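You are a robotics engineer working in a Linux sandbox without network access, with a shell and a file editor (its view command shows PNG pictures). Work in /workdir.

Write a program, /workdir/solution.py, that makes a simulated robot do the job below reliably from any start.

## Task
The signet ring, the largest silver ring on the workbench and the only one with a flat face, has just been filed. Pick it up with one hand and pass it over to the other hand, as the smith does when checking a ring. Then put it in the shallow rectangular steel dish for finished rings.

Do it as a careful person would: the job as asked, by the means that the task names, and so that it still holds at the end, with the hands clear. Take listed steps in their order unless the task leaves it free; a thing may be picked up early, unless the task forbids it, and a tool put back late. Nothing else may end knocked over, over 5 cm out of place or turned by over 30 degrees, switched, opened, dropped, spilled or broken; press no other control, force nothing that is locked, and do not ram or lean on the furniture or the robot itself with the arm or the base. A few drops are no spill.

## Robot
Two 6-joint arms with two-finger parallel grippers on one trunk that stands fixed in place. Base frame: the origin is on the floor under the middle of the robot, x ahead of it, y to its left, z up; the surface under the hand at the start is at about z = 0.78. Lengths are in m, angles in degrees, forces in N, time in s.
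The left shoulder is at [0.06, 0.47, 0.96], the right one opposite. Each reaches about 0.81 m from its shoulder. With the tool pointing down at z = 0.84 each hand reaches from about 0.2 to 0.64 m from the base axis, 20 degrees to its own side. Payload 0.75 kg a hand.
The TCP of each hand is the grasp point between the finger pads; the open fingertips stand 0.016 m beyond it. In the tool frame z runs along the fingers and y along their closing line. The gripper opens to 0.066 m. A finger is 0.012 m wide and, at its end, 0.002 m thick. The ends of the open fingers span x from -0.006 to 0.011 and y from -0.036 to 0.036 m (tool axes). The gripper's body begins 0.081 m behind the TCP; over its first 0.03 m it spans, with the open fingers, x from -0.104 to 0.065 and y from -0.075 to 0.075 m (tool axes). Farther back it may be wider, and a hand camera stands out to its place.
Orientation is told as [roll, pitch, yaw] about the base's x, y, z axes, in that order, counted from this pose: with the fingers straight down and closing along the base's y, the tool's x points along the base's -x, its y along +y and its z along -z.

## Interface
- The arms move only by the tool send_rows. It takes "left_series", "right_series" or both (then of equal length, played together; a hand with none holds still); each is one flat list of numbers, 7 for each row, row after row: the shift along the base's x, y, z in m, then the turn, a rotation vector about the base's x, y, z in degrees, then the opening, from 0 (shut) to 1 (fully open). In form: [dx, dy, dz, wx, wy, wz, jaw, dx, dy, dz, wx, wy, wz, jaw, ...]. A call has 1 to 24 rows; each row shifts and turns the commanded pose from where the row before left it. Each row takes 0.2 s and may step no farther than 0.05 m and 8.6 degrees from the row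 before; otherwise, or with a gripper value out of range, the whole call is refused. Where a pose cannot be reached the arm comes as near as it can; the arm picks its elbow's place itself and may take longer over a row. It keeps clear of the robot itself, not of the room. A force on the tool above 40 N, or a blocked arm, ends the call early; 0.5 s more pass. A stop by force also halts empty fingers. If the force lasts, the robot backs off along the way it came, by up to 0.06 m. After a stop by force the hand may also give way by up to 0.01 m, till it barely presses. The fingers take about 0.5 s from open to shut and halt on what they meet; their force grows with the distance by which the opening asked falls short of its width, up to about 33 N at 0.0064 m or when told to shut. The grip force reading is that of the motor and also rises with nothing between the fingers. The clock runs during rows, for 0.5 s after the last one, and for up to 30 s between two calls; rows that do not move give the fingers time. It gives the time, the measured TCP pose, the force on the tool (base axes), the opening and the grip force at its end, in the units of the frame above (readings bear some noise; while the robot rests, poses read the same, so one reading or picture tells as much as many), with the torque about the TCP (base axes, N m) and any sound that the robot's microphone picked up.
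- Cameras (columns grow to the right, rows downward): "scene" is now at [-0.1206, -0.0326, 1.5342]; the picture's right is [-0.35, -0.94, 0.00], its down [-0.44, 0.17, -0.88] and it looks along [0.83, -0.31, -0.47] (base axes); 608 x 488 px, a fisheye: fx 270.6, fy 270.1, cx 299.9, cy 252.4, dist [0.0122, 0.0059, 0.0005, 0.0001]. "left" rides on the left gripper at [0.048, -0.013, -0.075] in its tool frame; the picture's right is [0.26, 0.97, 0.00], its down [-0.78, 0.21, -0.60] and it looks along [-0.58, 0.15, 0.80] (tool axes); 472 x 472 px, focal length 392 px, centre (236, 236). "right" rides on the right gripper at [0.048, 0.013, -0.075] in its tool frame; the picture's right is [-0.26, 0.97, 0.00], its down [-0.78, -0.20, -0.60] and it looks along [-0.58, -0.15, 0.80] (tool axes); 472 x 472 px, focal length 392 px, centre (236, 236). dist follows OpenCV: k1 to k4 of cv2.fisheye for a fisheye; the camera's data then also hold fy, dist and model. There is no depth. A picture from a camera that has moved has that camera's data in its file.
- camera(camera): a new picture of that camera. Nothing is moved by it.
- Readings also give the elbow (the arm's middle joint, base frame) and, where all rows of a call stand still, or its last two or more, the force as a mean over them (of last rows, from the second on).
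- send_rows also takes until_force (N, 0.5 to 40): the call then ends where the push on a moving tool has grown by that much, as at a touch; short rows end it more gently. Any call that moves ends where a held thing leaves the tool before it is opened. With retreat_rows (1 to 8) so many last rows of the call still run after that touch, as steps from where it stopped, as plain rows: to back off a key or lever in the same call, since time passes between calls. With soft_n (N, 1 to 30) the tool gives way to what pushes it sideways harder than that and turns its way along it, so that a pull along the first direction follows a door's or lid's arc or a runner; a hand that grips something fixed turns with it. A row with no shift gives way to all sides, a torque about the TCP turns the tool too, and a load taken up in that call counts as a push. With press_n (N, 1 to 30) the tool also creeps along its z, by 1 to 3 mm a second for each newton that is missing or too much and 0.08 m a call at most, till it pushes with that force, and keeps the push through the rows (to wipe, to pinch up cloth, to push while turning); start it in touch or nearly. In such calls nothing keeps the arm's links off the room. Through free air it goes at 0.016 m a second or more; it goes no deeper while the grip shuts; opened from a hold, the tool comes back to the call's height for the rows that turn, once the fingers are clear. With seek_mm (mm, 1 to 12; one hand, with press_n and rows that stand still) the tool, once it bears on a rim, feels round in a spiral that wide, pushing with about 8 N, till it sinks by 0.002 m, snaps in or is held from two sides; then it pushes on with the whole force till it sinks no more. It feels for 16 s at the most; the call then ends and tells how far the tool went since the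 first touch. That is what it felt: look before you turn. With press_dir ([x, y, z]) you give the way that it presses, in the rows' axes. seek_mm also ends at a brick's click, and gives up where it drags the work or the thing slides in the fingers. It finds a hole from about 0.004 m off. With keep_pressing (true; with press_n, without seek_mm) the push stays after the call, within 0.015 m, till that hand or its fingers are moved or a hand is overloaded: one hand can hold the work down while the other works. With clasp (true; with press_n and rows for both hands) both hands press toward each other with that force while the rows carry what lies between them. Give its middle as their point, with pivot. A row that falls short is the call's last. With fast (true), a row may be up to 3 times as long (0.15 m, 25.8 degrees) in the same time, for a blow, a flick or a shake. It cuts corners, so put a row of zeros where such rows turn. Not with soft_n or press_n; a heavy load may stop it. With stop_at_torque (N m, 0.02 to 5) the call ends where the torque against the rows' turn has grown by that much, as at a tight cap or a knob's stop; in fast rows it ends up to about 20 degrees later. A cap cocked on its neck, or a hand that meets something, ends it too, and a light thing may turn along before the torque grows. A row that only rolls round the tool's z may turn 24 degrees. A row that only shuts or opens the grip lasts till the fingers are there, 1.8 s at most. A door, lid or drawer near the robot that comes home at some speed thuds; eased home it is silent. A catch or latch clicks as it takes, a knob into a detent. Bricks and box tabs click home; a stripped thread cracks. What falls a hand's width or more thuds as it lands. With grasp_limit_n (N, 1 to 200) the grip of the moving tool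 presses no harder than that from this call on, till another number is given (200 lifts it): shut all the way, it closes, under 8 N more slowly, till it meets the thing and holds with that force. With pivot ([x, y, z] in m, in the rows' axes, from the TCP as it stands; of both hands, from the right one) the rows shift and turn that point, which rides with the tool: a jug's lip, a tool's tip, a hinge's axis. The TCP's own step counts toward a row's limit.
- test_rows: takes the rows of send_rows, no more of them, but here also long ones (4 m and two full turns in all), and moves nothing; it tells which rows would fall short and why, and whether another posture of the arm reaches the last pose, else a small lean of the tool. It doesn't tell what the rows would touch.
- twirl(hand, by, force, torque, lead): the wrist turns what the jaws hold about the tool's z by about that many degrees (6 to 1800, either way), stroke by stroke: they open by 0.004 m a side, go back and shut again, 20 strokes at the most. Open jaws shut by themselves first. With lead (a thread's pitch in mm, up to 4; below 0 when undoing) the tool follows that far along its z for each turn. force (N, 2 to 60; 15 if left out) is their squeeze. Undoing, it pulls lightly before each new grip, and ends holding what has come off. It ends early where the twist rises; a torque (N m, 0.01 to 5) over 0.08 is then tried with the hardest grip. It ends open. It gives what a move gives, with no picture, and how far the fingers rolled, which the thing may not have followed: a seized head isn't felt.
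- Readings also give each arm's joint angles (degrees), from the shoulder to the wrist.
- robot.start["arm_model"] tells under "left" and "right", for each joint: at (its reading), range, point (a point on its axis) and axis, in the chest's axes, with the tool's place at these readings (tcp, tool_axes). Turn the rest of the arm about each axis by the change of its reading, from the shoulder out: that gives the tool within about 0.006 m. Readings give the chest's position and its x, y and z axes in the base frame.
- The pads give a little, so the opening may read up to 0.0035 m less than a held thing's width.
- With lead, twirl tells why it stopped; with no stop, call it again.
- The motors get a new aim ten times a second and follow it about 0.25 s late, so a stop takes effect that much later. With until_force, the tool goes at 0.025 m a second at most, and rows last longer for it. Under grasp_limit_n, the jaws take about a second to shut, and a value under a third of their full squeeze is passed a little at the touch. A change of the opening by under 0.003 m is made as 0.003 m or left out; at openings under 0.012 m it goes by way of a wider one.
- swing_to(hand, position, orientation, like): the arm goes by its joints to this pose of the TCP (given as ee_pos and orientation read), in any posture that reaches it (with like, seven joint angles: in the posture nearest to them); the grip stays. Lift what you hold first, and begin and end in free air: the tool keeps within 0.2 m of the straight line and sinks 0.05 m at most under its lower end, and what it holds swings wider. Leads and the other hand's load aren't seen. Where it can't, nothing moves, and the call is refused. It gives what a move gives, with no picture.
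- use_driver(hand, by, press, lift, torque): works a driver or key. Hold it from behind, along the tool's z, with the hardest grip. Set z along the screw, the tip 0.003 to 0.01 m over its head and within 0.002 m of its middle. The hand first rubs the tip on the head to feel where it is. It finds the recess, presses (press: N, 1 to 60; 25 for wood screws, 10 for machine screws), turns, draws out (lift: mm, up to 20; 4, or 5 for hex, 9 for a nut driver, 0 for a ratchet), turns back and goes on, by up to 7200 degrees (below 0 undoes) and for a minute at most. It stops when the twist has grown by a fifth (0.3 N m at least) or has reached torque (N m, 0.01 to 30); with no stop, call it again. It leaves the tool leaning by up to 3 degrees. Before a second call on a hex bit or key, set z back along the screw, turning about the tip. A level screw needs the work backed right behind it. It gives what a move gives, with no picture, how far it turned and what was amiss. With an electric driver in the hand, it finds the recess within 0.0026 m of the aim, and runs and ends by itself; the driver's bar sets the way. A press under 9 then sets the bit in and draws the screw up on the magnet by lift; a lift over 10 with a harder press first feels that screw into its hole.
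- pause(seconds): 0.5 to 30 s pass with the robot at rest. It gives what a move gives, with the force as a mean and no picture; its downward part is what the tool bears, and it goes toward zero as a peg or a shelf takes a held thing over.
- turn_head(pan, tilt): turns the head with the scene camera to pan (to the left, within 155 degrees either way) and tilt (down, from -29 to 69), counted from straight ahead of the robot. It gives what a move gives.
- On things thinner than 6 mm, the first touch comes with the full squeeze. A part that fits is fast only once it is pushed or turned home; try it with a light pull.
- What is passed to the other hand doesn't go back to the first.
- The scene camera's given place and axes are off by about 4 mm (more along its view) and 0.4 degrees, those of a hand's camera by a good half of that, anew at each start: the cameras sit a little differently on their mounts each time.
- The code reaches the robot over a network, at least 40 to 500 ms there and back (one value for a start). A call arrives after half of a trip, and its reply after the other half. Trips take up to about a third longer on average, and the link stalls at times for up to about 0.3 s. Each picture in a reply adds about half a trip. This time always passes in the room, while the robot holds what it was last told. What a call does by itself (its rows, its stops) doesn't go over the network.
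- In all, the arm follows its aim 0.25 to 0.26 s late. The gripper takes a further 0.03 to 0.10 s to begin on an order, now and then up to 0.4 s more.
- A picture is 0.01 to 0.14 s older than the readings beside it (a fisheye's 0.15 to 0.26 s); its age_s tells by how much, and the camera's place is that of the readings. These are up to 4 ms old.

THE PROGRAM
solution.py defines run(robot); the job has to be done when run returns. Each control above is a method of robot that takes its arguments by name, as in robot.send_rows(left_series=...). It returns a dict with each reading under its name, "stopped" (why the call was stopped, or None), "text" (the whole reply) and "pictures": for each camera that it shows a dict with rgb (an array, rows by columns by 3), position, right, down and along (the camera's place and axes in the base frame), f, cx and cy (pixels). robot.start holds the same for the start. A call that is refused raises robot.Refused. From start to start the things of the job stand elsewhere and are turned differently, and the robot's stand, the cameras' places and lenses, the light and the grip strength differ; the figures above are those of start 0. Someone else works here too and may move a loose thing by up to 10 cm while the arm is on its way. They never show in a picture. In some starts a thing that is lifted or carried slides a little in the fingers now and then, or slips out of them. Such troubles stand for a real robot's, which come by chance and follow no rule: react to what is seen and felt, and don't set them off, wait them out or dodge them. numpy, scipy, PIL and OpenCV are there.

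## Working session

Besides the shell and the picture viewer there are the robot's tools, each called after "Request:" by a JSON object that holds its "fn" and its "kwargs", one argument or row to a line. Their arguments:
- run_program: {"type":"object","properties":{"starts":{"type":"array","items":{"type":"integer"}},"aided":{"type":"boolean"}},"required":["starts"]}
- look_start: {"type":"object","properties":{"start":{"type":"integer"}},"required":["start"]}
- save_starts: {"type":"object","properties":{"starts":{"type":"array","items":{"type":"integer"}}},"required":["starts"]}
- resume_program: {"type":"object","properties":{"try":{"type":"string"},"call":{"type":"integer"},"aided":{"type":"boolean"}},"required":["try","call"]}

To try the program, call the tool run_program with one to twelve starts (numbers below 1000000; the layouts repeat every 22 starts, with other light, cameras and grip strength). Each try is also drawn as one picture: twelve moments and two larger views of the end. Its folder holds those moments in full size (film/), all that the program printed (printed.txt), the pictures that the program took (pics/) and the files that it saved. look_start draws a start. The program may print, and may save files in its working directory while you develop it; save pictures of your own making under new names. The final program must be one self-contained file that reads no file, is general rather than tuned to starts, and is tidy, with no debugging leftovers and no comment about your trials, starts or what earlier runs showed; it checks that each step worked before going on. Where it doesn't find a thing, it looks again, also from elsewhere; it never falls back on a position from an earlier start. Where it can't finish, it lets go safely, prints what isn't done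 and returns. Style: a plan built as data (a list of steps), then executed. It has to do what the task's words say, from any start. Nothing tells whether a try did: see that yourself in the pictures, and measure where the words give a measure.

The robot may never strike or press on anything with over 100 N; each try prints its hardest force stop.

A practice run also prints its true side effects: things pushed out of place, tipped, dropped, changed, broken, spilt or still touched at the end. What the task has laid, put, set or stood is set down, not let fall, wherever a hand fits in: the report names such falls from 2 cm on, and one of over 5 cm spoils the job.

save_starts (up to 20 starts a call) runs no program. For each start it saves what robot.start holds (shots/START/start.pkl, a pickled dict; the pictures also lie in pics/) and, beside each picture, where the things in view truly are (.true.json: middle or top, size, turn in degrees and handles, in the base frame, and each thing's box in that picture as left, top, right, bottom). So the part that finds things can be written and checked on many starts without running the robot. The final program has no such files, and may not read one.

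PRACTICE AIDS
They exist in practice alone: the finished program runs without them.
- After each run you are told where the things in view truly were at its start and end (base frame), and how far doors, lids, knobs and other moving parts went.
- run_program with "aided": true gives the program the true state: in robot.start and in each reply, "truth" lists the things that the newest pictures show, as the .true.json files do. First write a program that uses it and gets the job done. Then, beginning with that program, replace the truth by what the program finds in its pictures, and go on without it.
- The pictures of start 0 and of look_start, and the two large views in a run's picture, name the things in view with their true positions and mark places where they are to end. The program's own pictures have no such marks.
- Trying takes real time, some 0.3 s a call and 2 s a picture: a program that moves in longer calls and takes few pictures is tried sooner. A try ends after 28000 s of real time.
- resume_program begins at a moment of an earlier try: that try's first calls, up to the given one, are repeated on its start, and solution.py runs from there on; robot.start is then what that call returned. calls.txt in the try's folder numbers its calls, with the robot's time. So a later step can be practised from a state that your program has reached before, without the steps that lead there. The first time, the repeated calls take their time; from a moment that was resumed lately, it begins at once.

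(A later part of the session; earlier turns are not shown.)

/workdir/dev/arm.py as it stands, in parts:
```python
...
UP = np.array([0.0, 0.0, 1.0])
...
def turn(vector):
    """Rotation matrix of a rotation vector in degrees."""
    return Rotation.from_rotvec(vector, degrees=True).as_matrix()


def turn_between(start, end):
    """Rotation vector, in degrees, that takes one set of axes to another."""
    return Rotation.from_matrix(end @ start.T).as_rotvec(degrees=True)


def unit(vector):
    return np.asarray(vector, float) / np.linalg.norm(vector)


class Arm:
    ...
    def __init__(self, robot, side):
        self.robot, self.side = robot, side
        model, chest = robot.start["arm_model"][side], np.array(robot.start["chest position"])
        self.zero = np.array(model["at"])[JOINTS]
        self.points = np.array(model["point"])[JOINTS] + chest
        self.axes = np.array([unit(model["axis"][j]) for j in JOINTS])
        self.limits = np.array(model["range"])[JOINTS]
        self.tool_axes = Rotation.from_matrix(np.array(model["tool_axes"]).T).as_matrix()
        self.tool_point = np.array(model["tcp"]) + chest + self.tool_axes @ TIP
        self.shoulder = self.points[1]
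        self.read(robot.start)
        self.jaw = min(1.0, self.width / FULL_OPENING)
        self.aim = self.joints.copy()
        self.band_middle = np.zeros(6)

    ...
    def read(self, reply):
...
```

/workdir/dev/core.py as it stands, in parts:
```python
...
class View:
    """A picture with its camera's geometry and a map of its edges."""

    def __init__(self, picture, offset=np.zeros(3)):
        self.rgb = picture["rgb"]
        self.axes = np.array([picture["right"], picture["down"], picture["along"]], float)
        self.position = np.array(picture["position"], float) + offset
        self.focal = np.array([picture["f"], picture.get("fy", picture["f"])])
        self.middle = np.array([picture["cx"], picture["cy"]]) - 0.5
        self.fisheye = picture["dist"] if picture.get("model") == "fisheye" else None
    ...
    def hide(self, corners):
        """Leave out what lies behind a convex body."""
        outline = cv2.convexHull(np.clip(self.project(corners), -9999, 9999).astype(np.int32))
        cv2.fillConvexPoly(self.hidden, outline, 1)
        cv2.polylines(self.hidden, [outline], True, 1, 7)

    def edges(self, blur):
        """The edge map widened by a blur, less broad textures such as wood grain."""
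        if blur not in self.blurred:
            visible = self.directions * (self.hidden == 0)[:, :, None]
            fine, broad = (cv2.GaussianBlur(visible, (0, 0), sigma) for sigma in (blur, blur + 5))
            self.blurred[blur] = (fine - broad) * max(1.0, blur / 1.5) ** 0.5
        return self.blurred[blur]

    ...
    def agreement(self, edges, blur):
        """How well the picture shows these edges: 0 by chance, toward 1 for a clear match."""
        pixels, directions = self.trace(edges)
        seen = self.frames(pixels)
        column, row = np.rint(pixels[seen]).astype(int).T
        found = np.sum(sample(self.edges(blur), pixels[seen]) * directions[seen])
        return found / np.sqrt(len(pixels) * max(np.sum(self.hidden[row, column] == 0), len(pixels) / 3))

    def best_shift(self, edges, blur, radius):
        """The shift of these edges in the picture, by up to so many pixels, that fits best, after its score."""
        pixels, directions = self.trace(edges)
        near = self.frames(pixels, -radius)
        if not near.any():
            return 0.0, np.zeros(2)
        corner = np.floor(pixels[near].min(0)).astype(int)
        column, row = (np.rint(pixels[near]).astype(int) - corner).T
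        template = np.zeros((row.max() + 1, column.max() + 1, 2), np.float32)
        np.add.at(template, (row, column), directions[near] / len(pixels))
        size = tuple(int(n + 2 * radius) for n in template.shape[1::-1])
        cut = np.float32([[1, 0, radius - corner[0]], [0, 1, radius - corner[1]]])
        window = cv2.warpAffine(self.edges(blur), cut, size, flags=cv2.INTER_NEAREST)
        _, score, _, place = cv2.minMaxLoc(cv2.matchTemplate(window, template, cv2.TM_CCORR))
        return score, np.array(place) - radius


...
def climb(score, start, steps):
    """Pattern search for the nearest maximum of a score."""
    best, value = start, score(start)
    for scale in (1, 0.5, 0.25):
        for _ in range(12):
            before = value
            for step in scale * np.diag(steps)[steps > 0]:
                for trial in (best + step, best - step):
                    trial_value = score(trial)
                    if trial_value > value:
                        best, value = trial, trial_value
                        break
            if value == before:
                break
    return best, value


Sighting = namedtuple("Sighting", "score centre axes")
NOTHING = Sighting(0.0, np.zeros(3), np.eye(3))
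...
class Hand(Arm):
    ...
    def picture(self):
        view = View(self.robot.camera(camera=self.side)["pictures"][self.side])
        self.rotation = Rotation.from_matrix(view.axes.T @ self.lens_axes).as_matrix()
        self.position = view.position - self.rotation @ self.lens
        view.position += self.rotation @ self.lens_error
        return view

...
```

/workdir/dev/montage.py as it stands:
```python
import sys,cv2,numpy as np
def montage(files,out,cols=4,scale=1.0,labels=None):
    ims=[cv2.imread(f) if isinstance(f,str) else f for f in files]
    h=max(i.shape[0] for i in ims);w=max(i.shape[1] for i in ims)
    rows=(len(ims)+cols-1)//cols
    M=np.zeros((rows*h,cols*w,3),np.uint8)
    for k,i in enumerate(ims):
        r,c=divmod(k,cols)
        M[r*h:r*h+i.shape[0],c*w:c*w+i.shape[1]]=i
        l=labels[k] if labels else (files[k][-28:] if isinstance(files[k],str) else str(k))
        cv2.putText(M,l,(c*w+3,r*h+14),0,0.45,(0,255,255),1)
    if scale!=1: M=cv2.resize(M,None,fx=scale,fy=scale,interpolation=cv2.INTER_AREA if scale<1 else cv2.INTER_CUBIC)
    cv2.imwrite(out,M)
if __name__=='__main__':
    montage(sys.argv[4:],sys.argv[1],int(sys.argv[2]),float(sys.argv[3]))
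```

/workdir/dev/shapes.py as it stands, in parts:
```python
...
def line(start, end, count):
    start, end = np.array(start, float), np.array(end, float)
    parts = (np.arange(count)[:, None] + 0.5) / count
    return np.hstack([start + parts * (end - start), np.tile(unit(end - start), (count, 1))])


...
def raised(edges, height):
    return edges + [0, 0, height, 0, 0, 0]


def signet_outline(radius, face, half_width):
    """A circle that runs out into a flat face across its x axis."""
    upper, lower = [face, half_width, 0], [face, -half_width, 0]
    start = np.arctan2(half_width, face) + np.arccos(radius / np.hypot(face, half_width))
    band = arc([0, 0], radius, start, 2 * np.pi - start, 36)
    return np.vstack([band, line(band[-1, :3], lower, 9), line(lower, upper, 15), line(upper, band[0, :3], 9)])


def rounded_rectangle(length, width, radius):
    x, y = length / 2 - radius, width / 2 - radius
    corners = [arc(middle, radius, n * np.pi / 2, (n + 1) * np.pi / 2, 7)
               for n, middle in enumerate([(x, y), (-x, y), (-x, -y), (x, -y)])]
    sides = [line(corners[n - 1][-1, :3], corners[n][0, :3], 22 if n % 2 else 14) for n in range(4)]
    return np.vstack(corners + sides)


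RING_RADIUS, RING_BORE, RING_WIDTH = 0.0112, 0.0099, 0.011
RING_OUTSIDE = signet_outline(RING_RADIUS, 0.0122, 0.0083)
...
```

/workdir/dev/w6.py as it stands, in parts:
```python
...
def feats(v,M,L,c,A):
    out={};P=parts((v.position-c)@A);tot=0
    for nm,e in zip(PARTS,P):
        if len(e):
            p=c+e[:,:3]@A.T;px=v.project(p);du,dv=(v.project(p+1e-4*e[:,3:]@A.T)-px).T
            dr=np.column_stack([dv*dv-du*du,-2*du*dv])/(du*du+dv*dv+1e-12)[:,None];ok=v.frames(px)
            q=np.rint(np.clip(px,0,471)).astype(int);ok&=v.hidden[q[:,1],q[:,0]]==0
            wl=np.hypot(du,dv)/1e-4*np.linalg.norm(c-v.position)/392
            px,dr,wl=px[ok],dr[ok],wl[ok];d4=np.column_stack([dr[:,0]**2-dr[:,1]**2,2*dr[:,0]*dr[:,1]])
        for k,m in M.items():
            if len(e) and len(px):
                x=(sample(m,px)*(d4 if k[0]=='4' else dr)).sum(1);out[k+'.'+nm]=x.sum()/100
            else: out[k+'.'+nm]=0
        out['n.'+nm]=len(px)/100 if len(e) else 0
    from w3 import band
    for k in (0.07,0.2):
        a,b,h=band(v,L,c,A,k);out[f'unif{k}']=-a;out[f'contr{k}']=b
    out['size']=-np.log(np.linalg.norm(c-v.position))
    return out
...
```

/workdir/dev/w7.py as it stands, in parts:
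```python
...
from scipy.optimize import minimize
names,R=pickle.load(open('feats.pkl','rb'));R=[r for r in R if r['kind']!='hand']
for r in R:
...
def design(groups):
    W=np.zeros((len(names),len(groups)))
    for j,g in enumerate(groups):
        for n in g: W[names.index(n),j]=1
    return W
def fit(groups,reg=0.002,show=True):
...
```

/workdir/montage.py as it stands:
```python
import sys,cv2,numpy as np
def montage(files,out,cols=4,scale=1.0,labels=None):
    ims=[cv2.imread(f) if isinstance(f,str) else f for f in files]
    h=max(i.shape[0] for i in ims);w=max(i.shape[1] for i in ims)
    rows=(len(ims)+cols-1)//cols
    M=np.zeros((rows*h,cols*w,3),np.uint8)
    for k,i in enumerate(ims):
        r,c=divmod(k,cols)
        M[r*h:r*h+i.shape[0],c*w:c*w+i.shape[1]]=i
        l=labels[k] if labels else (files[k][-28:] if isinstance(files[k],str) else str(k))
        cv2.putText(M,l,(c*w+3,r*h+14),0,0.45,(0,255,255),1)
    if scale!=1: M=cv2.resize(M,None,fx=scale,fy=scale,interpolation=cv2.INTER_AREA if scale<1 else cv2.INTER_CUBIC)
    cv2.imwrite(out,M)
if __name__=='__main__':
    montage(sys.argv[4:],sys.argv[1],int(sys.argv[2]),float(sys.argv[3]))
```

```bash
cd /workdir && cp -r dev dev_v1 && cat > dev/vis.py <<'EOF'


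# ---------------------------------------------------------------- pictures

class View:
    """A picture with its camera's geometry and a map of its edges."""

    def __init__(self, picture):
        self.colours = np.log(picture["rgb"].astype(np.float32) + 25)
        self.axes = np.array([picture["right"], picture["down"], picture["along"]], float)
        self.position = np.array(picture["position"], float)
        self.focal = np.array([picture["f"], picture.get("fy", picture["f"])])
        self.middle = np.array([picture["cx"], picture["cy"]]) - 0.5
        self.fisheye = picture["dist"] if picture.get("model") == "fisheye" else None
        self.size = np.array(self.colours.shape[1::-1])
        self.hidden = np.zeros(self.colours.shape[:2], np.uint8)
        self.directions, self.blurred = edge_map(self.colours), {}

    def project(self, points):
        local = (points - self.position) @ self.axes.T
        across, depth = local[..., :2], local[..., 2:]
        if self.fisheye is None:
            return self.middle + self.focal * across / np.maximum(depth, 1e-3)
        radius = np.maximum(np.linalg.norm(across, axis=-1, keepdims=True), 1e-9)
        angle = np.arctan2(radius, depth)
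        bent = angle + sum(k * angle ** (2 * n + 3) for n, k in enumerate(self.fisheye))
        return self.middle + self.focal * across * bent / radius

    def ray(self, pixel):
        """The line of sight through a pixel of a hand camera."""
        return unit(np.r_[(pixel - self.middle) / self.focal, 1.0] @ self.axes)

    def frames(self, pixels, margin=1):
        return np.all((pixels >= margin) & (pixels <= self.size - 1 - margin), axis=-1)

    def shows(self, pixels):
        column, row = np.clip(np.rint(pixels), 0, self.size - 1).astype(int).T
        return self.frames(pixels) & (self.hidden[row, column] == 0)

    def hide(self, corners):
        """Leave out what lies behind a convex body."""
        outline = cv2.convexHull(np.clip(self.project(corners), -9999, 9999).astype(np.int32))
        cv2.fillConvexPoly(self.hidden, outline, 1)
        cv2.polylines(self.hidden, [outline], True, 1, 7)

    def edges(self, blur):
        """The edge map widened by a blur, less broad textures such as wood grain."""
        if blur not in self.blurred:
            visible = self.directions * (self.hidden == 0)[:, :, None]
            fine, broad = (cv2.GaussianBlur(visible, (0, 0), sigma) for sigma in (blur, blur + 5))
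            self.blurred[blur] = (fine - broad) * max(1.0, blur / 1.5) ** 0.5
        return self.blurred[blur]

    def trace(self, edges):
        """Pixels of points on edges, and their directions less the mean, so that mere stripes match nothing."""
        pixels = self.project(edges[:, :3])
        du, dv = (self.project(edges[:, :3] + 1e-4 * edges[:, 3:]) - pixels).T
        directions = harmonics(2 * np.arctan2(-du, dv))
        return pixels, directions - directions.mean(0)

    def agreement(self, edges, blur):
        """How well the picture shows these edges: 0 by chance, toward 1 for a clear match."""
        pixels, directions = self.trace(edges)
        seen = self.shows(pixels)
        found = np.sum(sample(self.edges(blur), pixels[seen]) * directions[seen])
        return found / np.sqrt(len(pixels) * max(seen.sum(), len(pixels) / 3))

    def evenness(self, points):
        """How much of one colour the picture is at these points, from 0 to 1."""
        pixels = self.project(points)
        colours = sample(self.colours, pixels[self.shows(pixels)])
        if len(colours) < len(points) / 4:
            return 0.0
        return 1 - np.tanh(np.abs(colours - np.median(colours, axis=0)).mean(1) / 0.12).mean()

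    def best_shift(self, edges, blur, radius):
        """The shift of these edges in the picture, by up to so many pixels, that fits best, after its score."""
        pixels, directions = self.trace(edges)
        near = self.frames(pixels, -radius)
        if not near.any():
            return 0.0, np.zeros(2)
        corner = np.floor(pixels[near].min(0)).astype(int)
        column, row = (np.rint(pixels[near]).astype(int) - corner).T
        template = np.zeros((row.max() + 1, column.max() + 1, 4), np.float32)
        np.add.at(template, (row, column), directions[near] / len(pixels))
        size = tuple(int(n + 2 * radius) for n in template.shape[1::-1])
        cut = np.float32([[1, 0, radius - corner[0]], [0, 1, radius - corner[1]]])
        window = cv2.warpAffine(self.edges(blur), cut, size, flags=cv2.INTER_NEAREST)
        _, score, _, place = cv2.minMaxLoc(cv2.matchTemplate(window, template, cv2.TM_CCORR))
        return score, np.array(place) - radius


def harmonics(doubled):
    """Directions, given as doubled angles, as vectors whose products peak where two lines are parallel."""
    return np.stack([np.cos(doubled), np.sin(doubled), np.cos(2 * doubled), np.sin(2 * doubled)], axis=-1)


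def gradients(image, blur):
    """Doubled angle of the colour gradient, its squared size, and the same with what has no clear direction."""
    gu, gv = cv2.Sobel(image, -1, 1, 0), cv2.Sobel(image, -1, 0, 1)
    uu, vv, uv = (cv2.GaussianBlur(product.sum(2), (0, 0), blur) for product in (gu * gu, gv * gv, gu * gv))
    return np.arctan2(2 * uv, uu - vv), np.hypot(2 * uv, uu - vv), uu + vv


def edge_map(colours):
    """The direction of the edge at each pixel.

    One pair of channels grows with contrast and counts thin bright lines, such as polished rims, twice;
    the other tells directions finely, however faint the edge.
    """
    image = cv2.GaussianBlur(colours, (0, 0), 0.8)
    lines = cv2.morphologyEx(image, cv2.MORPH_TOPHAT, cv2.getStructuringElement(cv2.MORPH_ELLIPSE, (9, 9)))
    layers = [gradients(layer, 0.1) for layer in (image, lines)]
    grain = np.median(layers[0][1]) + 1e-6
    strong = sum(harmonics(angle)[..., :2] * np.log1p(size / 4 / grain)[..., None] ** 0.7 for angle, size, _ in layers)
    angle, size, total = gradients(image, 1.0)
    clear = harmonics(angle)[..., 2:] * (size / (total + 2 * grain))[..., None]
    return np.dstack([STRONG * strong, CLEAR * clear]).astype(np.float32)


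STRONG, CLEAR, SIZE = 0.2, 0.8, 0.6


def sample(image, pixels):
    corner = np.floor(pixels).astype(int)
    (u, v), (du, dv) = corner.T, (pixels - corner).T[:, :, None]
    return ((1 - dv) * ((1 - du) * image[v, u] + du * image[v, u + 1])
            + dv * ((1 - du) * image[v + 1, u] + du * image[v + 1, u + 1]))


def climb(score, start, steps):
    """Pattern search for the nearest maximum of a score."""
    best, value = start, score(start)
    for scale in (1, 0.5, 0.25):
        for _ in range(12):
            before = value
            for step in scale * np.diag(steps)[steps > 0]:
                for trial in (best + step, best - step):
                    trial_value = score(trial)
                    if trial_value > value:
                        best, value = trial, trial_value
                        break
            if value == before:
                break
    return best, value


Sighting = namedtuple("Sighting", "score centre axes")
NOTHING = Sighting(0.0, np.zeros(3), np.eye(3))


class Shape:
    """A known body, found in pictures by its edges."""

    TURNS = (0, 0, 0)                    # first steps of a fit about its own axes, in degrees
    BLUR = 1.8                           # pixels by which the coarse search may miss an edge

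    def edges(self, eye):
        """Rows of point and tangent, in the body's own frame, of the edges that are seen from the eye."""
        raise NotImplementedError

    def likeness(self, view, centre, axes):
        """A factor for what tells the body besides its edges."""
        return 1.0

    def drawn(self, view, centre, axes):
        edges = self.edges((view.position - centre) @ axes)
        return np.hstack([centre + edges[:, :3] @ axes.T, edges[:, 3:] @ axes.T])

    @staticmethod
    def weight(view, centre):
        """Nearer bodies have longer edges, which are less likely to match by chance."""
        return (0.15 / np.linalg.norm(centre - view.position)) ** SIZE

    def refine(self, view, centre, axes):
        distance = np.linalg.norm(centre - view.position)
        along = (centre - view.position) / distance
        across = unit(np.cross(along, view.axes[0]))
        frame = np.array([across, np.cross(along, across), along])
        pixel = distance / view.focal[0]
        steps = np.r_[1.5 * pixel, 1.5 * pixel, 0.02 * distance, self.TURNS]

        def pose(change):
            return centre + change[:3] @ frame, axes @ turn(change[3:])

        def score(change, blur):
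            at, attitude = pose(change)
            return self.weight(view, at) * view.agreement(self.drawn(view, at, attitude), blur)

        change, _ = climb(lambda x: score(x, 1.5), np.zeros(6), steps)
        change, value = climb(lambda x: score(x, 0.7) * self.likeness(view, *pose(x)), change, 0.4 * steps)
        return Sighting(value, *pose(change))

    def locate(self, view, guess, attitudes, slack, depths):
        """The best fit within slack of a guess, in about one of the attitudes.

        Depths are the factors by which its distance may differ from that of the guess.
        """
        pixel, distance = view.project(guess), np.linalg.norm(guess - view.position)
        radius = int(slack * view.focal[0] / max(distance, 0.06)) + 2
        if not view.frames(pixel, -radius):
            return NOTHING
        hits = {}
        for row, depth in enumerate(depths):
            at = view.position + depth * (guess - view.position)
            for column, axes in enumerate(attitudes):
                score, shift = view.best_shift(self.drawn(view, at, axes), self.BLUR, radius)
                centre = view.position + view.ray(pixel + shift) * depth * distance
                hits[row, column] = Sighting(score * self.weight(view, at), centre, axes)
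        chosen = []
        for cell in sorted(hits, key=lambda cell: -hits[cell].score):
            if all(np.abs(np.subtract(cell, other)).sum() > 1 for other in chosen):
                chosen.append(cell)
        fits = [self.refine(view, hits[cell].centre, hits[cell].axes) for cell in chosen[:TOP]]
        return max(fits + [NOTHING], key=lambda fit: fit.score)


TOP = 8
EOF
python - <<'EOF'
s=open('/workdir/dev/shapes.py').read()
a=s.index('RING_RADIUS, RING_BORE')
s=s[:a]+'''class Ring(Shape):
    """The signet ring, its bore along z and its face toward x."""

    TURNS = (2, 2, 5)
    BORE, WIDTH = 0.0099, 0.011
    OUTSIDE, INSIDE = signet_outline(0.0112, 0.0122, 0.0083), signet_outline(BORE, 0.0104, 0.0073)
    UPRIGHT = line([0, 0, -WIDTH / 2], [0, 0, WIDTH / 2], 8)
    CORNERS = np.roll(OUTSIDE[:, 3:], 1, axis=0).__mul__(OUTSIDE[:, 3:]).sum(1) < 0.8

    def edges(self, eye):
        near = np.copysign(self.WIDTH / 2, eye[2])
        facing = np.sum((eye - self.OUTSIDE[:, :3]) * np.cross(self.OUTSIDE[:, 3:], UP), axis=1) > 0
        sight = self.INSIDE[:, :2] + (eye[:2] - self.INSIDE[:, :2]) * 2 * near / (eye[2] + near)
        through = ~facing & (np.hypot(*sight.T) < self.BORE)
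        uprights = self.OUTSIDE[(facing != np.roll(facing, 1)) | (facing & self.CORNERS), :3]
        return np.vstack([raised(self.INSIDE, near), raised(self.OUTSIDE, near),
                          raised(self.OUTSIDE[facing], -near), raised(self.INSIDE[through], -near),
                          *(self.UPRIGHT + np.r_[point, 0, 0, 0] for point in uprights)])

    def likeness(self, view, centre, axes):
        """The flat end of the band mirrors one colour, while its walls are streaked."""
        near = np.copysign(self.WIDTH / 2, (view.position - centre) @ axes[:, 2])
        return 0.5 + view.evenness(centre + raised((self.INSIDE + self.OUTSIDE) / 2, near)[:, :3] @ axes.T)


class Dish(Shape):
    """The rim of the dish, about its middle."""

    TURNS, BLUR = (1, 1, 1.5), 2.8
    SIZE, HEIGHT, DEPTH = np.array([0.11, 0.08]), 0.018, 0.014
    RIM = np.vstack([rounded_rectangle(*SIZE, 0.016), rounded_rectangle(*(SIZE - 0.004), 0.014)])

    def edges(self, eye):
        return self.RIM


class Fingers(Shape):
    """A hand's fingers as its own camera sees them, about the point between their tips."""

    def __init__(self, opening):
        self.opening, lines = opening, []
        for side in (-1, 1):
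            tip, root = self.section(side, 0.0), self.section(side, 0.04)
            lines += [line(tip[0], tip[1], 10), line(tip[0], root[0], 20), line(tip[2], root[2], 20)]
        self.lines = np.vstack(lines)

    def section(self, side, back):
        """Corners of a finger so far behind its tip: two on the pad, then two on the outside."""
        half, pad = 0.00495 + 0.3475 * back, self.opening / 2 + 0.092 * back
        outer = self.opening / 2 + 0.0015 + 0.43 * back
        return np.array([[-half, side * pad, -back], [half, side * pad, -back],
                         [0.00495 + 0.2 * back, side * outer, -back], [-half, side * outer, -back]])

    def edges(self, eye):
        return self.lines


RING, DISH = Ring(), Dish()
'''
s=s.replace("np.roll(OUTSIDE[:, 3:], 1, axis=0).__mul__(OUTSIDE[:, 3:]).sum(1) < 0.8","np.sum(OUTSIDE[:, 3:] * np.roll(OUTSIDE[:, 3:], 1, axis=0), axis=1) < 0.8")
open('/workdir/dev/shapes.py','w').write(s)
EOF
cat > dev/x1.py <<'EOF'
# end-to-end test of RING.locate from perturbed guesses: x1.py "<settings>" [stride]
exec(open('dev/arm.py').read()+open('dev/vis.py').read()+open('dev/shapes.py').read())
import pickle,sys,time
from multiprocessing import Pool
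cv2.setNumThreads(1);np.set_printoptions(precision=2,suppress=True,linewidth=200)
def spread(m,s,c): return m+s*np.arange(-c,c+1)
def turned(axes,yaws): return [axes@turn(UP*y) for y in yaws]
def mkview(f,p):
    v=View(p);v.position=f[4];v.hidden=np.unpackbits(f[5])[:472*472].reshape(472,472);return v
def work(d):
    rng=np.random.default_rng(d['i']);v=mkview(d['f'],d['p']);s,c,A=d['C'][d['label']];t=time.time()
    g=v.position+(c-v.position)*rng.uniform(0.92,1.08)+rng.normal(0,0.003,3);A0=turn(rng.normal(0,2.5,3))@A@turn(UP*rng.uniform(0,360))
    f=RING.locate(v,g,turned(A0,range(0,360,15)),0.012,spread(1,0.04,4))
    return tuple(f),np.linalg.norm(f.centre-c)*1e3,np.linalg.norm(turn_between(f.axes,A)),time.time()-t
if __name__=='__main__':
    D=[d for d in pickle.load(open('cands2.pkl','rb')) if d['label'] is not None]
    exec(sys.argv[1]);st=int(sys.argv[2]) if len(sys.argv)>2 else 1
    try: hard=pickle.load(open('hard.pkl','rb'))
    except: hard=set()
    D=[d for n,d in enumerate(D) if n%st==0 or (d['run'],d['i']) in hard]
    R=Pool(2).map(work,D)
    for k in('pick','take','hand','dish'):
        r=[(d,x) for d,x in zip(D,R) if d['kind']==k]
        if r: print(k,len(r),'>4mm',sum(x[1]>4 for d,x in r),'>8mm',sum(x[1]>8 for d,x in r),'yaw',sum(x[2]>25 for d,x in r),'score',np.percentile([x[0][0] for d,x in r],[0,5,50]),end=' | ')
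    print('t',round(np.mean([x[3] for x in R]),2))
    bad=[(d['run'],d['i']) for d,x in zip(D,R) if x[1]>4 or x[2]>25]
    pickle.dump(hard|set(bad),open('hard.pkl','wb'));pickle.dump({(d['run'],d['i']):x for d,x in zip(D,R)},open('x1.pkl','wb'))
EOF
time python dev/x1.py "pass"
```

```text
pick 128 >4mm 27 >8mm 14 yaw 15 score [0.32 0.36 0.53] | take 122 >4mm 10 >8mm 1 yaw 4 score [0.41 0.49 0.69] | hand 103 >4mm 4 >8mm 3 yaw 5 score [0.31 0.44 0.61] | dish 19 >4mm 5 >8mm 2 yaw 0 score [0.41 0.44 0.59] | t 1.51
real	4m52.919s
user	9m39.048s
sys	0m0.832s
```

```bash
cd /workdir && cat > dev/x2.py <<'EOF'
# show disagreements of the last x1 run: new fit red, label green
from x1 import *
from montage import montage
D={(d['run'],d['i']):d for d in pickle.load(open('cands2.pkl','rb'))};X=pickle.load(open('x1.pkl','rb'))
def crop(d,poses,size=250):
    v=mkview(d['f'],d['p']);im=np.ascontiguousarray(d['p']['rgb'][:,:,::-1]);c=poses[0][0];u=v.project(c)
    n=int(0.042*392/np.linalg.norm(c-v.position));im=cv2.getRectSubPix(im,(n,n),(float(u[0]),float(u[1])));kk=size/n
    im=cv2.resize(np.clip(im*(110/max(np.median(im),45)),0,255).astype(np.uint8),(size,size),interpolation=cv2.INTER_CUBIC)
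    for (c,A),col in zip(poses,((0,0,255),(0,255,0))):
        q=v.project(RING.drawn(v,c,A)[::2,:3])-u+(n-1)/2
        for p in np.clip((q+0.5)*kk-0.5,-999,9999): cv2.circle(im,tuple(np.rint(p).astype(int)),1,col,-1)
    return im,v
if __name__=='__main__':
    ims=[];lab=[]
    for k,x in X.items():
        if x[1]>float(sys.argv[1]) or x[2]>25:
            d=D[k];im,v=crop(d,[x[0][1:]]);l=RING.refine(v,*d['C'][d['label']][1:]);ims.append(im);lab.append(f'{k[0][2]}/{k[0][9:]}#{k[1]} e{x[1]:.0f} y{x[2]:.0f} {x[0][0]:.2f} L{l.score:.2f}')
    print(len(ims));montage(ims[:42],'viz/a.png',7,1,lab[:42])
EOF
python dev/x2.py 5
```

```text
52
```

View /workdir/viz/a.png

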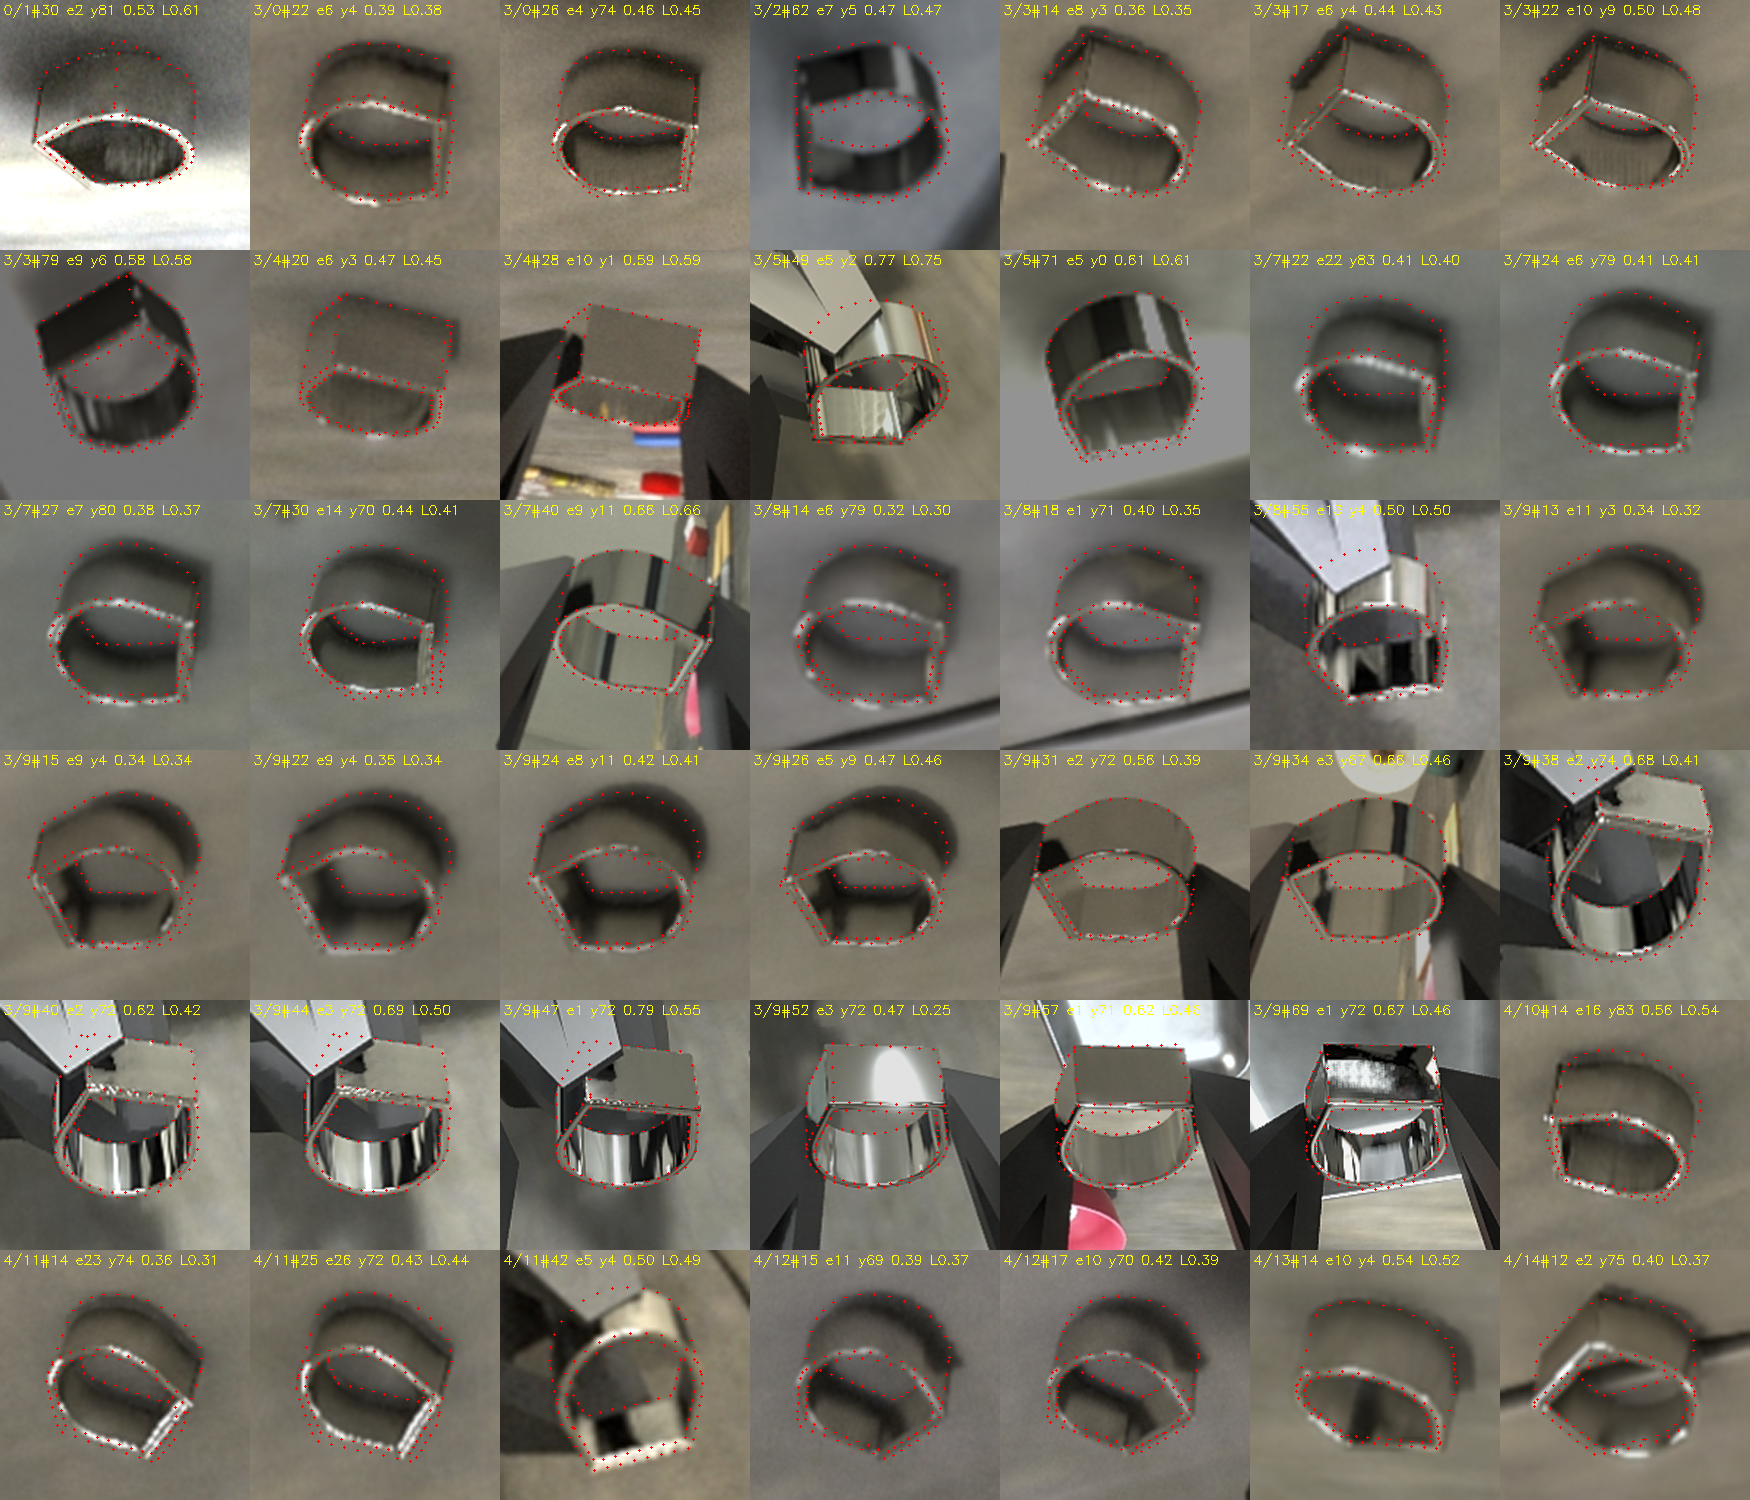

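```bash
cd /workdir && cat > dev/x3.py <<'EOF'
# features in the implementation's own terms, ranker fit
from x1 import *
from scipy.optimize import minimize
R_=RING
def classes(eye):
    near=np.copysign(R_.WIDTH/2,eye[2]);O,I=R_.OUTSIDE,R_.INSIDE
    facing=np.sum((eye-O[:,:3])*np.cross(O[:,3:],UP),axis=1)>0
    sight=I[:,:2]+(eye[:2]-I[:,:2])*2*near/(eye[2]+near);through=~facing&(np.hypot(*sight.T)<R_.BORE);Z=np.zeros((0,6));sil=facing!=np.roll(facing,1)
    up=lambda m:np.vstack([Z]+[R_.UPRIGHT+np.r_[p,0,0,0] for p in O[m,:3]])
    return [raised(I,near),raised(O,near),raised(O[facing],-near),raised(I[through],-near),up(sil),up(facing&R_.CORNERS&~sil)],near
PARTS=['in','out','base','thru','flank','crease']
def feats(v,c,A):
    P,near=classes((v.position-c)@A);e=np.vstack(P);cl=np.concatenate([[n]*len(p) for n,p in enumerate(P)])
    px,dr=v.trace(np.hstack([c+e[:,:3]@A.T,e[:,3:6]@A.T]));ok=v.shows(px);x=sample(v.edges(0.7),px[ok])*dr[ok];o={}
    for n,nm in enumerate(PARTS): o['s.'+nm]=x[cl[ok]==n,:2].sum()/200/STRONG;o['c.'+nm]=x[cl[ok]==n,2:].sum()/200/CLEAR
    M=raised((R_.INSIDE+R_.OUTSIDE)/2,near);H=(R_.OUTSIDE-R_.INSIDE)[:,:3]/2;P=c+M[:,:3]@A.T;m=v.project(P);hh=v.project(P+H@A.T)-m
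    t=v.project(P+1e-4*M[:,3:]@A.T)-m;n=np.column_stack([t[:,1],-t[:,0]]);n/=np.linalg.norm(n,axis=1)[:,None];off=n*(np.abs((hh*n).sum(1))[:,None]+1.5)
    ok=v.shows(m)&v.shows(m+off)&v.shows(m-off)
    if ok.sum()<10: ok[:]=True;m=np.clip(m,20,450)
    cm,ca,cb=(sample(v.colours,q[ok]) for q in(m,m+off,m-off));med=np.median(cm,0)
    for k in(0.06,0.12,0.25):
        f=lambda x:np.tanh(np.abs(x-med).mean(1)/k).mean();o[f'even{k}']=1-f(cm);o[f'contr{k}']=(f(ca)+f(cb))/2
        a,b=(cm-ca).mean(1),(cm-cb).mean(1);o[f'bright{k}']=np.tanh(np.minimum(a,b)/k).mean();o[f'brightp{k}']=np.tanh(np.maximum(np.minimum(a,b),0)/k).mean();o[f'brightm{k}']=(np.tanh(a/k)+np.tanh(b/k)).mean()/2
        o[f'both{k}']=np.tanh(np.minimum(abs(a),abs(b))/k).mean()
    o['size']=-np.log(np.linalg.norm(c-v.position));return o
def work2(d):
    v=mkview(d['f'],d['p']);return [feats(v,c,A) for s,c,A in d['C']]
if __name__=='__main__':
    D=pickle.load(open('cands2.pkl','rb'));X=pickle.load(open('x1.pkl','rb'))
    for d in D:
        k=(d['run'],d['i'])
        if k in X:
            d['C'].append(X[k][0])
            if len(sys.argv)>1 and (d['kind'] in('hand','dish') or d['kind']=='take' and (X[k][1]>3 or X[k][2]>15)): d['label']=len(d['C'])-1
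    pickle.dump(D,open('cands2.pkl','wb'));D=[d for d in D if d['label'] is not None]
    F=Pool(2).map(work2,D);names=list(F[0][0]);R=[]
    for d,f in zip(D,F):
        s,c,A=d['C'][d['label']];dist=np.linalg.norm(c-d['f'][4])
        R.append(dict(id=(d['run'],d['i']),kind=d['kind'],first=d['first'],X=np.array([[x[n] for n in names] for x in f]),label=d['label'],
            err=np.array([np.linalg.norm(x[1]-c)/dist for x in d['C']]),ang=np.array([np.linalg.norm(turn_between(x[2],A)) for x in d['C']])))
    pickle.dump((names,R),open('feats.pkl','wb'))
EOF
python dev/x3.py relabel; sed -i "s/R=\[r for r in R if r\['kind'\]!='hand'\]/R=[r for r in R if r['kind'] in KINDS]/; s/^names,R=/import os;KINDS=os.environ.get('K','pick take hand dish').split()\nnames,R=/" dev/w7.py
cat > dev/x4.py <<'EOF'
from w7 import *
P=['in','out','base','thru','flank','crease']
pool={n:[n] for n in names};pool.update({k+'.all':[k+'.'+p for p in P] for k in 'sc'});pool.update({k+'.rim':[k+'.in',k+'.out'] for k in 'sc'});pool.update({k+'.up':[k+'.flank',k+'.crease'] for k in 'sc'})
ch=[]
for it in range(8):
    res={k:fit([pool[c] for c in ch+[k]]) for k in pool if k not in ch};k=min(res,key=lambda k:res[k][0]);ch.append(k);print(k,round(res[k][0],1),res[k][1],res[k][2].round(1))
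print([f'{a[2:3]}/{a[9:]}#{b}' for a,b in res[k][3]])
EOF
for k in "pick take hand dish" "pick" "take hand"; do echo "== $k"; K="$k" python dev/x4.py; done
```

```text
== pick take hand dish
c.all 87.5 31 [41.1]
s.in 59.2 18 [41.3 16.3]
even0.06 47.7 15 [24.8 16.1 10. ]
s.all 38.6 12 [19.6 11.3 13.   6.9]
brightm0.25 31.1 9 [19.   6.7 15.3  9.9  5.7]
both0.06 29.7 9 [18.2  6.1 15.8  7.8  7.2  5.5]
brightm0.06 28.8 8 [17.9  5.  15.3  7.5 16.6  5.4 -7.7]
even0.25 27.9 7 [17.7  4.9  7.4  7.5 17.8  5.3 -8.4  8.7]
['3/0#26', '3/4#31', '3/9#13', '4/13#14', '4/14#24', '4/15#86', '4/16#26']
== pick
s.in 44.3 19 [23.9]
c.all 28.0 10 [27.3 25.8]
both0.06 21.9 6 [23.2 27.3 23.3]
s.flank 18.4 3 [24.8 23.6 22.6 19.2]
s.all 16.7 3 [19.9 27.8 20.7 15.2  7.5]
brightm0.25 14.6 2 [13.6 24.5  9.5 11.6 13.4 10.5]
even0.12 13.4 3 [ 7.8 21.1  8.  10.3 15.4 11.6 10. ]
s.thru 12.6 3 [ 8.9 20.3  9.6 12.8 14.9 11.7 10.8 11.5]
['3/0#26', '3/9#13', '4/16#26']
== take hand
c.all 20.8 1 [50.8]
even0.12 6.3 1 [28.  14.8]
both0.06 5.0 1 [15.9 20.2  7.8]
brightm0.25 3.3 0 [15.  21.  12.9  6.5]
even0.06 3.0 0 [13.6 14.4 15.1  7.2  9.7]
contr0.06 2.6 0 [12.7 14.1 10.1  7.6 11.   9.4]
c.rim 2.4 0 [10.2 13.6  9.6  7.2 10.8  8.   9.2]
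even0.25 2.3 0 [ 9.8 10.6 10.3  7.6  8.9  8.   8.9  7. ]
[]
```

```bash
cd /workdir && cat > dev/x5.py <<'EOF'
from w7 import *
P=['in','out','base','thru','flank','crease']
pool={n:[n] for n in names};pool.update({k+'.all':[k+'.'+p for p in P] for k in 'sc'});pool.update({k+'.rim':[k+'.in',k+'.out'] for k in 'sc'})
for ex in ['','size','brightm0.25','brightm0.25 size','brightm0.12','bright0.25','bright0.12','brightp0.12','both0.06','both0.12','contr0.12','brightm0.25 both0.06','brightm0.25 s.in','brightm0.25 s.rim','brightm0.25 s.rim size','brightm0.25 contr0.12','brightp0.12 s.in']:
    ch=['c.all','s.all','even0.12']+ex.split();l,e,w,ids=fit([pool[c] for c in ch]);print(ex,round(l,1),e,w.round(1))
X=np.array([r['X'][r['label']] for r in R]);K=np.array([r['kind'] for r in R])
for c in ('c.all','s.all','even0.12','brightm0.25','both0.06'):
    x=X@design([pool[c]])[:,0];print(c,{k:np.percentile(x[K==k],[5,50]).round(2) for k in('pick','take','hand','dish')})
EOF
python dev/x5.py
```

```text
 45.6 14 [15.7  9.5 11.6]
size 44.0 15 [15.4 10.  11.2  5.9]
brightm0.25 33.5 13 [17.9 11.6 14.4  6.8]
brightm0.25 size 32.9 12 [18.4 12.2 13.3  7.3  3.6]
brightm0.12 35.3 14 [17.4 11.1 14.4  5.1]
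bright0.25 36.6 13 [18.4 11.1 13.1  5. ]
bright0.12 37.5 14 [15.8 10.9 14.   3.5]
brightp0.12 36.3 12 [16.   8.5 15.3 11. ]
both0.06 45.6 14 [15.8  9.5 11.6 -0.2]
both0.12 45.5 14 [13.3  8.  12.6  3.5]
contr0.12 45.4 14 [16.4  9.8 11.8 -2.1]
brightm0.25 both0.06 31.3 10 [18.2  9.1 14.5  8.5  6.8]
brightm0.25 s.in 30.5 9 [19.6  9.8 14.   6.1  6.8]
brightm0.25 s.rim 31.1 10 [21.9  7.7 15.3  6.5  5.4]
brightm0.25 s.rim size 29.7 8 [21.   7.9 14.5  7.1  7.1  7.1]
brightm0.25 contr0.12 31.2 10 [15.6  9.7 15.1  8.4  8.6]
brightp0.12 s.in 32.7 9 [16.5  7.4 15.   8.5  7.2]
c.all {'pick': array([0.19, 0.29]), 'take': array([0.22, 0.29]), 'hand': array([0.16, 0.22]), 'dish': array([0.27, 0.44])}
s.all {'pick': array([0.97, 1.43]), 'take': array([1.13, 1.54]), 'hand': array([0.63, 1.  ]), 'dish': array([1.43, 1.85])}
even0.12 {'pick': array([0.27, 0.42]), 'take': array([0.49, 0.63]), 'hand': array([0.42, 0.62]), 'dish': array([0.48, 0.56])}
brightm0.25 {'pick': array([0.22, 0.5 ]), 'take': array([-0.24,  0.2 ]), 'hand': array([-0.55,  0.32]), 'dish': array([-0.03,  0.28])}
both0.06 {'pick': array([0.76, 0.87]), 'take': array([0.77, 0.89]), 'hand': array([0.67, 0.83]), 'dish': array([0.76, 0.95])}
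```

```bash
cd /workdir && python - <<'EOF'
s=open('dev/x3.py').read()
s=s.replace("    o['size']=","""    if not hasattr(v,'dog'): g=v.colours.mean(2);v.dog=np.dstack([g-cv2.GaussianBlur(g,(0,0),sg) for sg in (2,3,5)])
    x=sample(v.dog,m[ok])
    for j,sg in enumerate((2,3,5)):
        for k in (0.1,0.2,0.4): o[f'dog{sg}_{k}']=np.tanh(x[:,j]/k).mean()
    o['size']=""").replace("            d['C'].append(X[k][0])","            if not any(np.array_equal(x[1],X[k][0][1]) for x in d['C']): d['C'].append(X[k][0])")
open('dev/x3.py','w').write(s)
s=open('dev/x5.py').read()
import re
s=re.sub(r"for ex in \[.*\]:","for ex in [n for n in names if 'dog' in n]+['dog3_0.2 size','dog3_0.2 s.rim','dog3_0.2 s.in']:",s).replace("'brightm0.25','both0.06'","'dog3_0.2'")
open('dev/x5.py','w').write(s)
EOF
python dev/x3.py; python dev/x5.py
```

```text
dog2_0.1 36.1 15 [16.3 11.2 13.8  4.6]
dog2_0.2 34.9 16 [18.4 11.2 13.8  7.3]
dog2_0.4 34.2 13 [20.6 11.5 13.3 13.1]
dog3_0.1 36.1 13 [16.1 11.6 13.1  4.3]
dog3_0.2 34.6 12 [16.9 11.3 13.8  6.2]
dog3_0.4 33.3 13 [18.2 11.4 14.1 10.5]
dog5_0.1 36.8 13 [14.9 11.9 12.4  4. ]
dog5_0.2 35.2 14 [16.4 11.5 13.2  5.3]
dog5_0.4 33.6 12 [17.7 11.6 13.7  9. ]
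dog3_0.2 size 33.3 12 [17.2 12.7 12.3  7.1  5. ]
dog3_0.2 s.rim 31.8 14 [20.4  7.6 14.9  6.1  6.3]
dog3_0.2 s.in 31.0 9 [19.2 10.5 13.4  5.9  6.7]
c.all {'pick': array([0.19, 0.29]), 'take': array([0.22, 0.29]), 'hand': array([0.16, 0.22]), 'dish': array([0.27, 0.44])}
s.all {'pick': array([0.97, 1.43]), 'take': array([1.13, 1.54]), 'hand': array([0.63, 1.  ]), 'dish': array([1.43, 1.85])}
even0.12 {'pick': array([0.27, 0.42]), 'take': array([0.49, 0.63]), 'hand': array([0.42, 0.62]), 'dish': array([0.48, 0.56])}
dog3_0.2 {'pick': array([0.19, 0.46]), 'take': array([-0.11,  0.23]), 'hand': array([-0.4 ,  0.39]), 'dish': array([-0.03,  0.38])}
```

```bash
cd /workdir && python - <<'EOF'
s=open('dev/vis.py').read()
s=s.replace('''        self.directions, self.blurred = edge_map(self.colours), {}
''','''        self.directions, self.blurred = edge_map(self.colours), {}
        self.sheen = np.tanh((self.colours - cv2.GaussianBlur(self.colours, (0, 0), 3)).mean(2, keepdims=True) / 0.4)
''')
a=s.index('    def evenness');b=s.index('    def best_shift')
s=s[:a]+'''    def surface(self, points):
        """How much of one colour the picture is at these points, and how much brighter than beside them."""
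        pixels = self.project(points)
        pixels = pixels[self.shows(pixels)]
        if len(pixels) < len(points) / 4:
            return 0.0, 0.0
        colours = sample(self.colours, pixels)
        uneven = np.tanh(np.abs(colours - np.median(colours, axis=0)).mean(1) / 0.12).mean()
        return 1 - uneven, sample(self.sheen, pixels).mean()

'''+s[b:]
s=s.replace("STRONG, CLEAR, SIZE = 0.2, 0.8, 0.6","STRONG, CLEAR, SIZE = 0.3, 0.5, 0.2")
open('dev/vis.py','w').write(s)
s=open('dev/shapes.py').read()
s=s.replace("        return 0.5 + view.evenness(centre + raised((self.INSIDE + self.OUTSIDE) / 2, near)[:, :3] @ axes.T)","""        even, bright = view.surface(centre + raised((self.INSIDE + self.OUTSIDE) / 2, near)[:, :3] @ axes.T)
        return 0.5 + 0.7 * even + 0.5 * bright""")
open('dev/shapes.py','w').write(s)
EOF
time python dev/x1.py pass; python dev/x2.py 5
```

```text
pick 128 >4mm 13 >8mm 3 yaw 2 score [0.36 0.39 0.56] | take 122 >4mm 3 >8mm 0 yaw 0 score [0.35 0.47 0.62] | hand 103 >4mm 1 >8mm 1 yaw 0 score [0.3  0.35 0.53] | dish 19 >4mm 2 >8mm 1 yaw 0 score [0.51 0.55 0.7 ] | t 1.58
15
real	5m7.305s
user	10m7.998s
sys	0m0.626s
```

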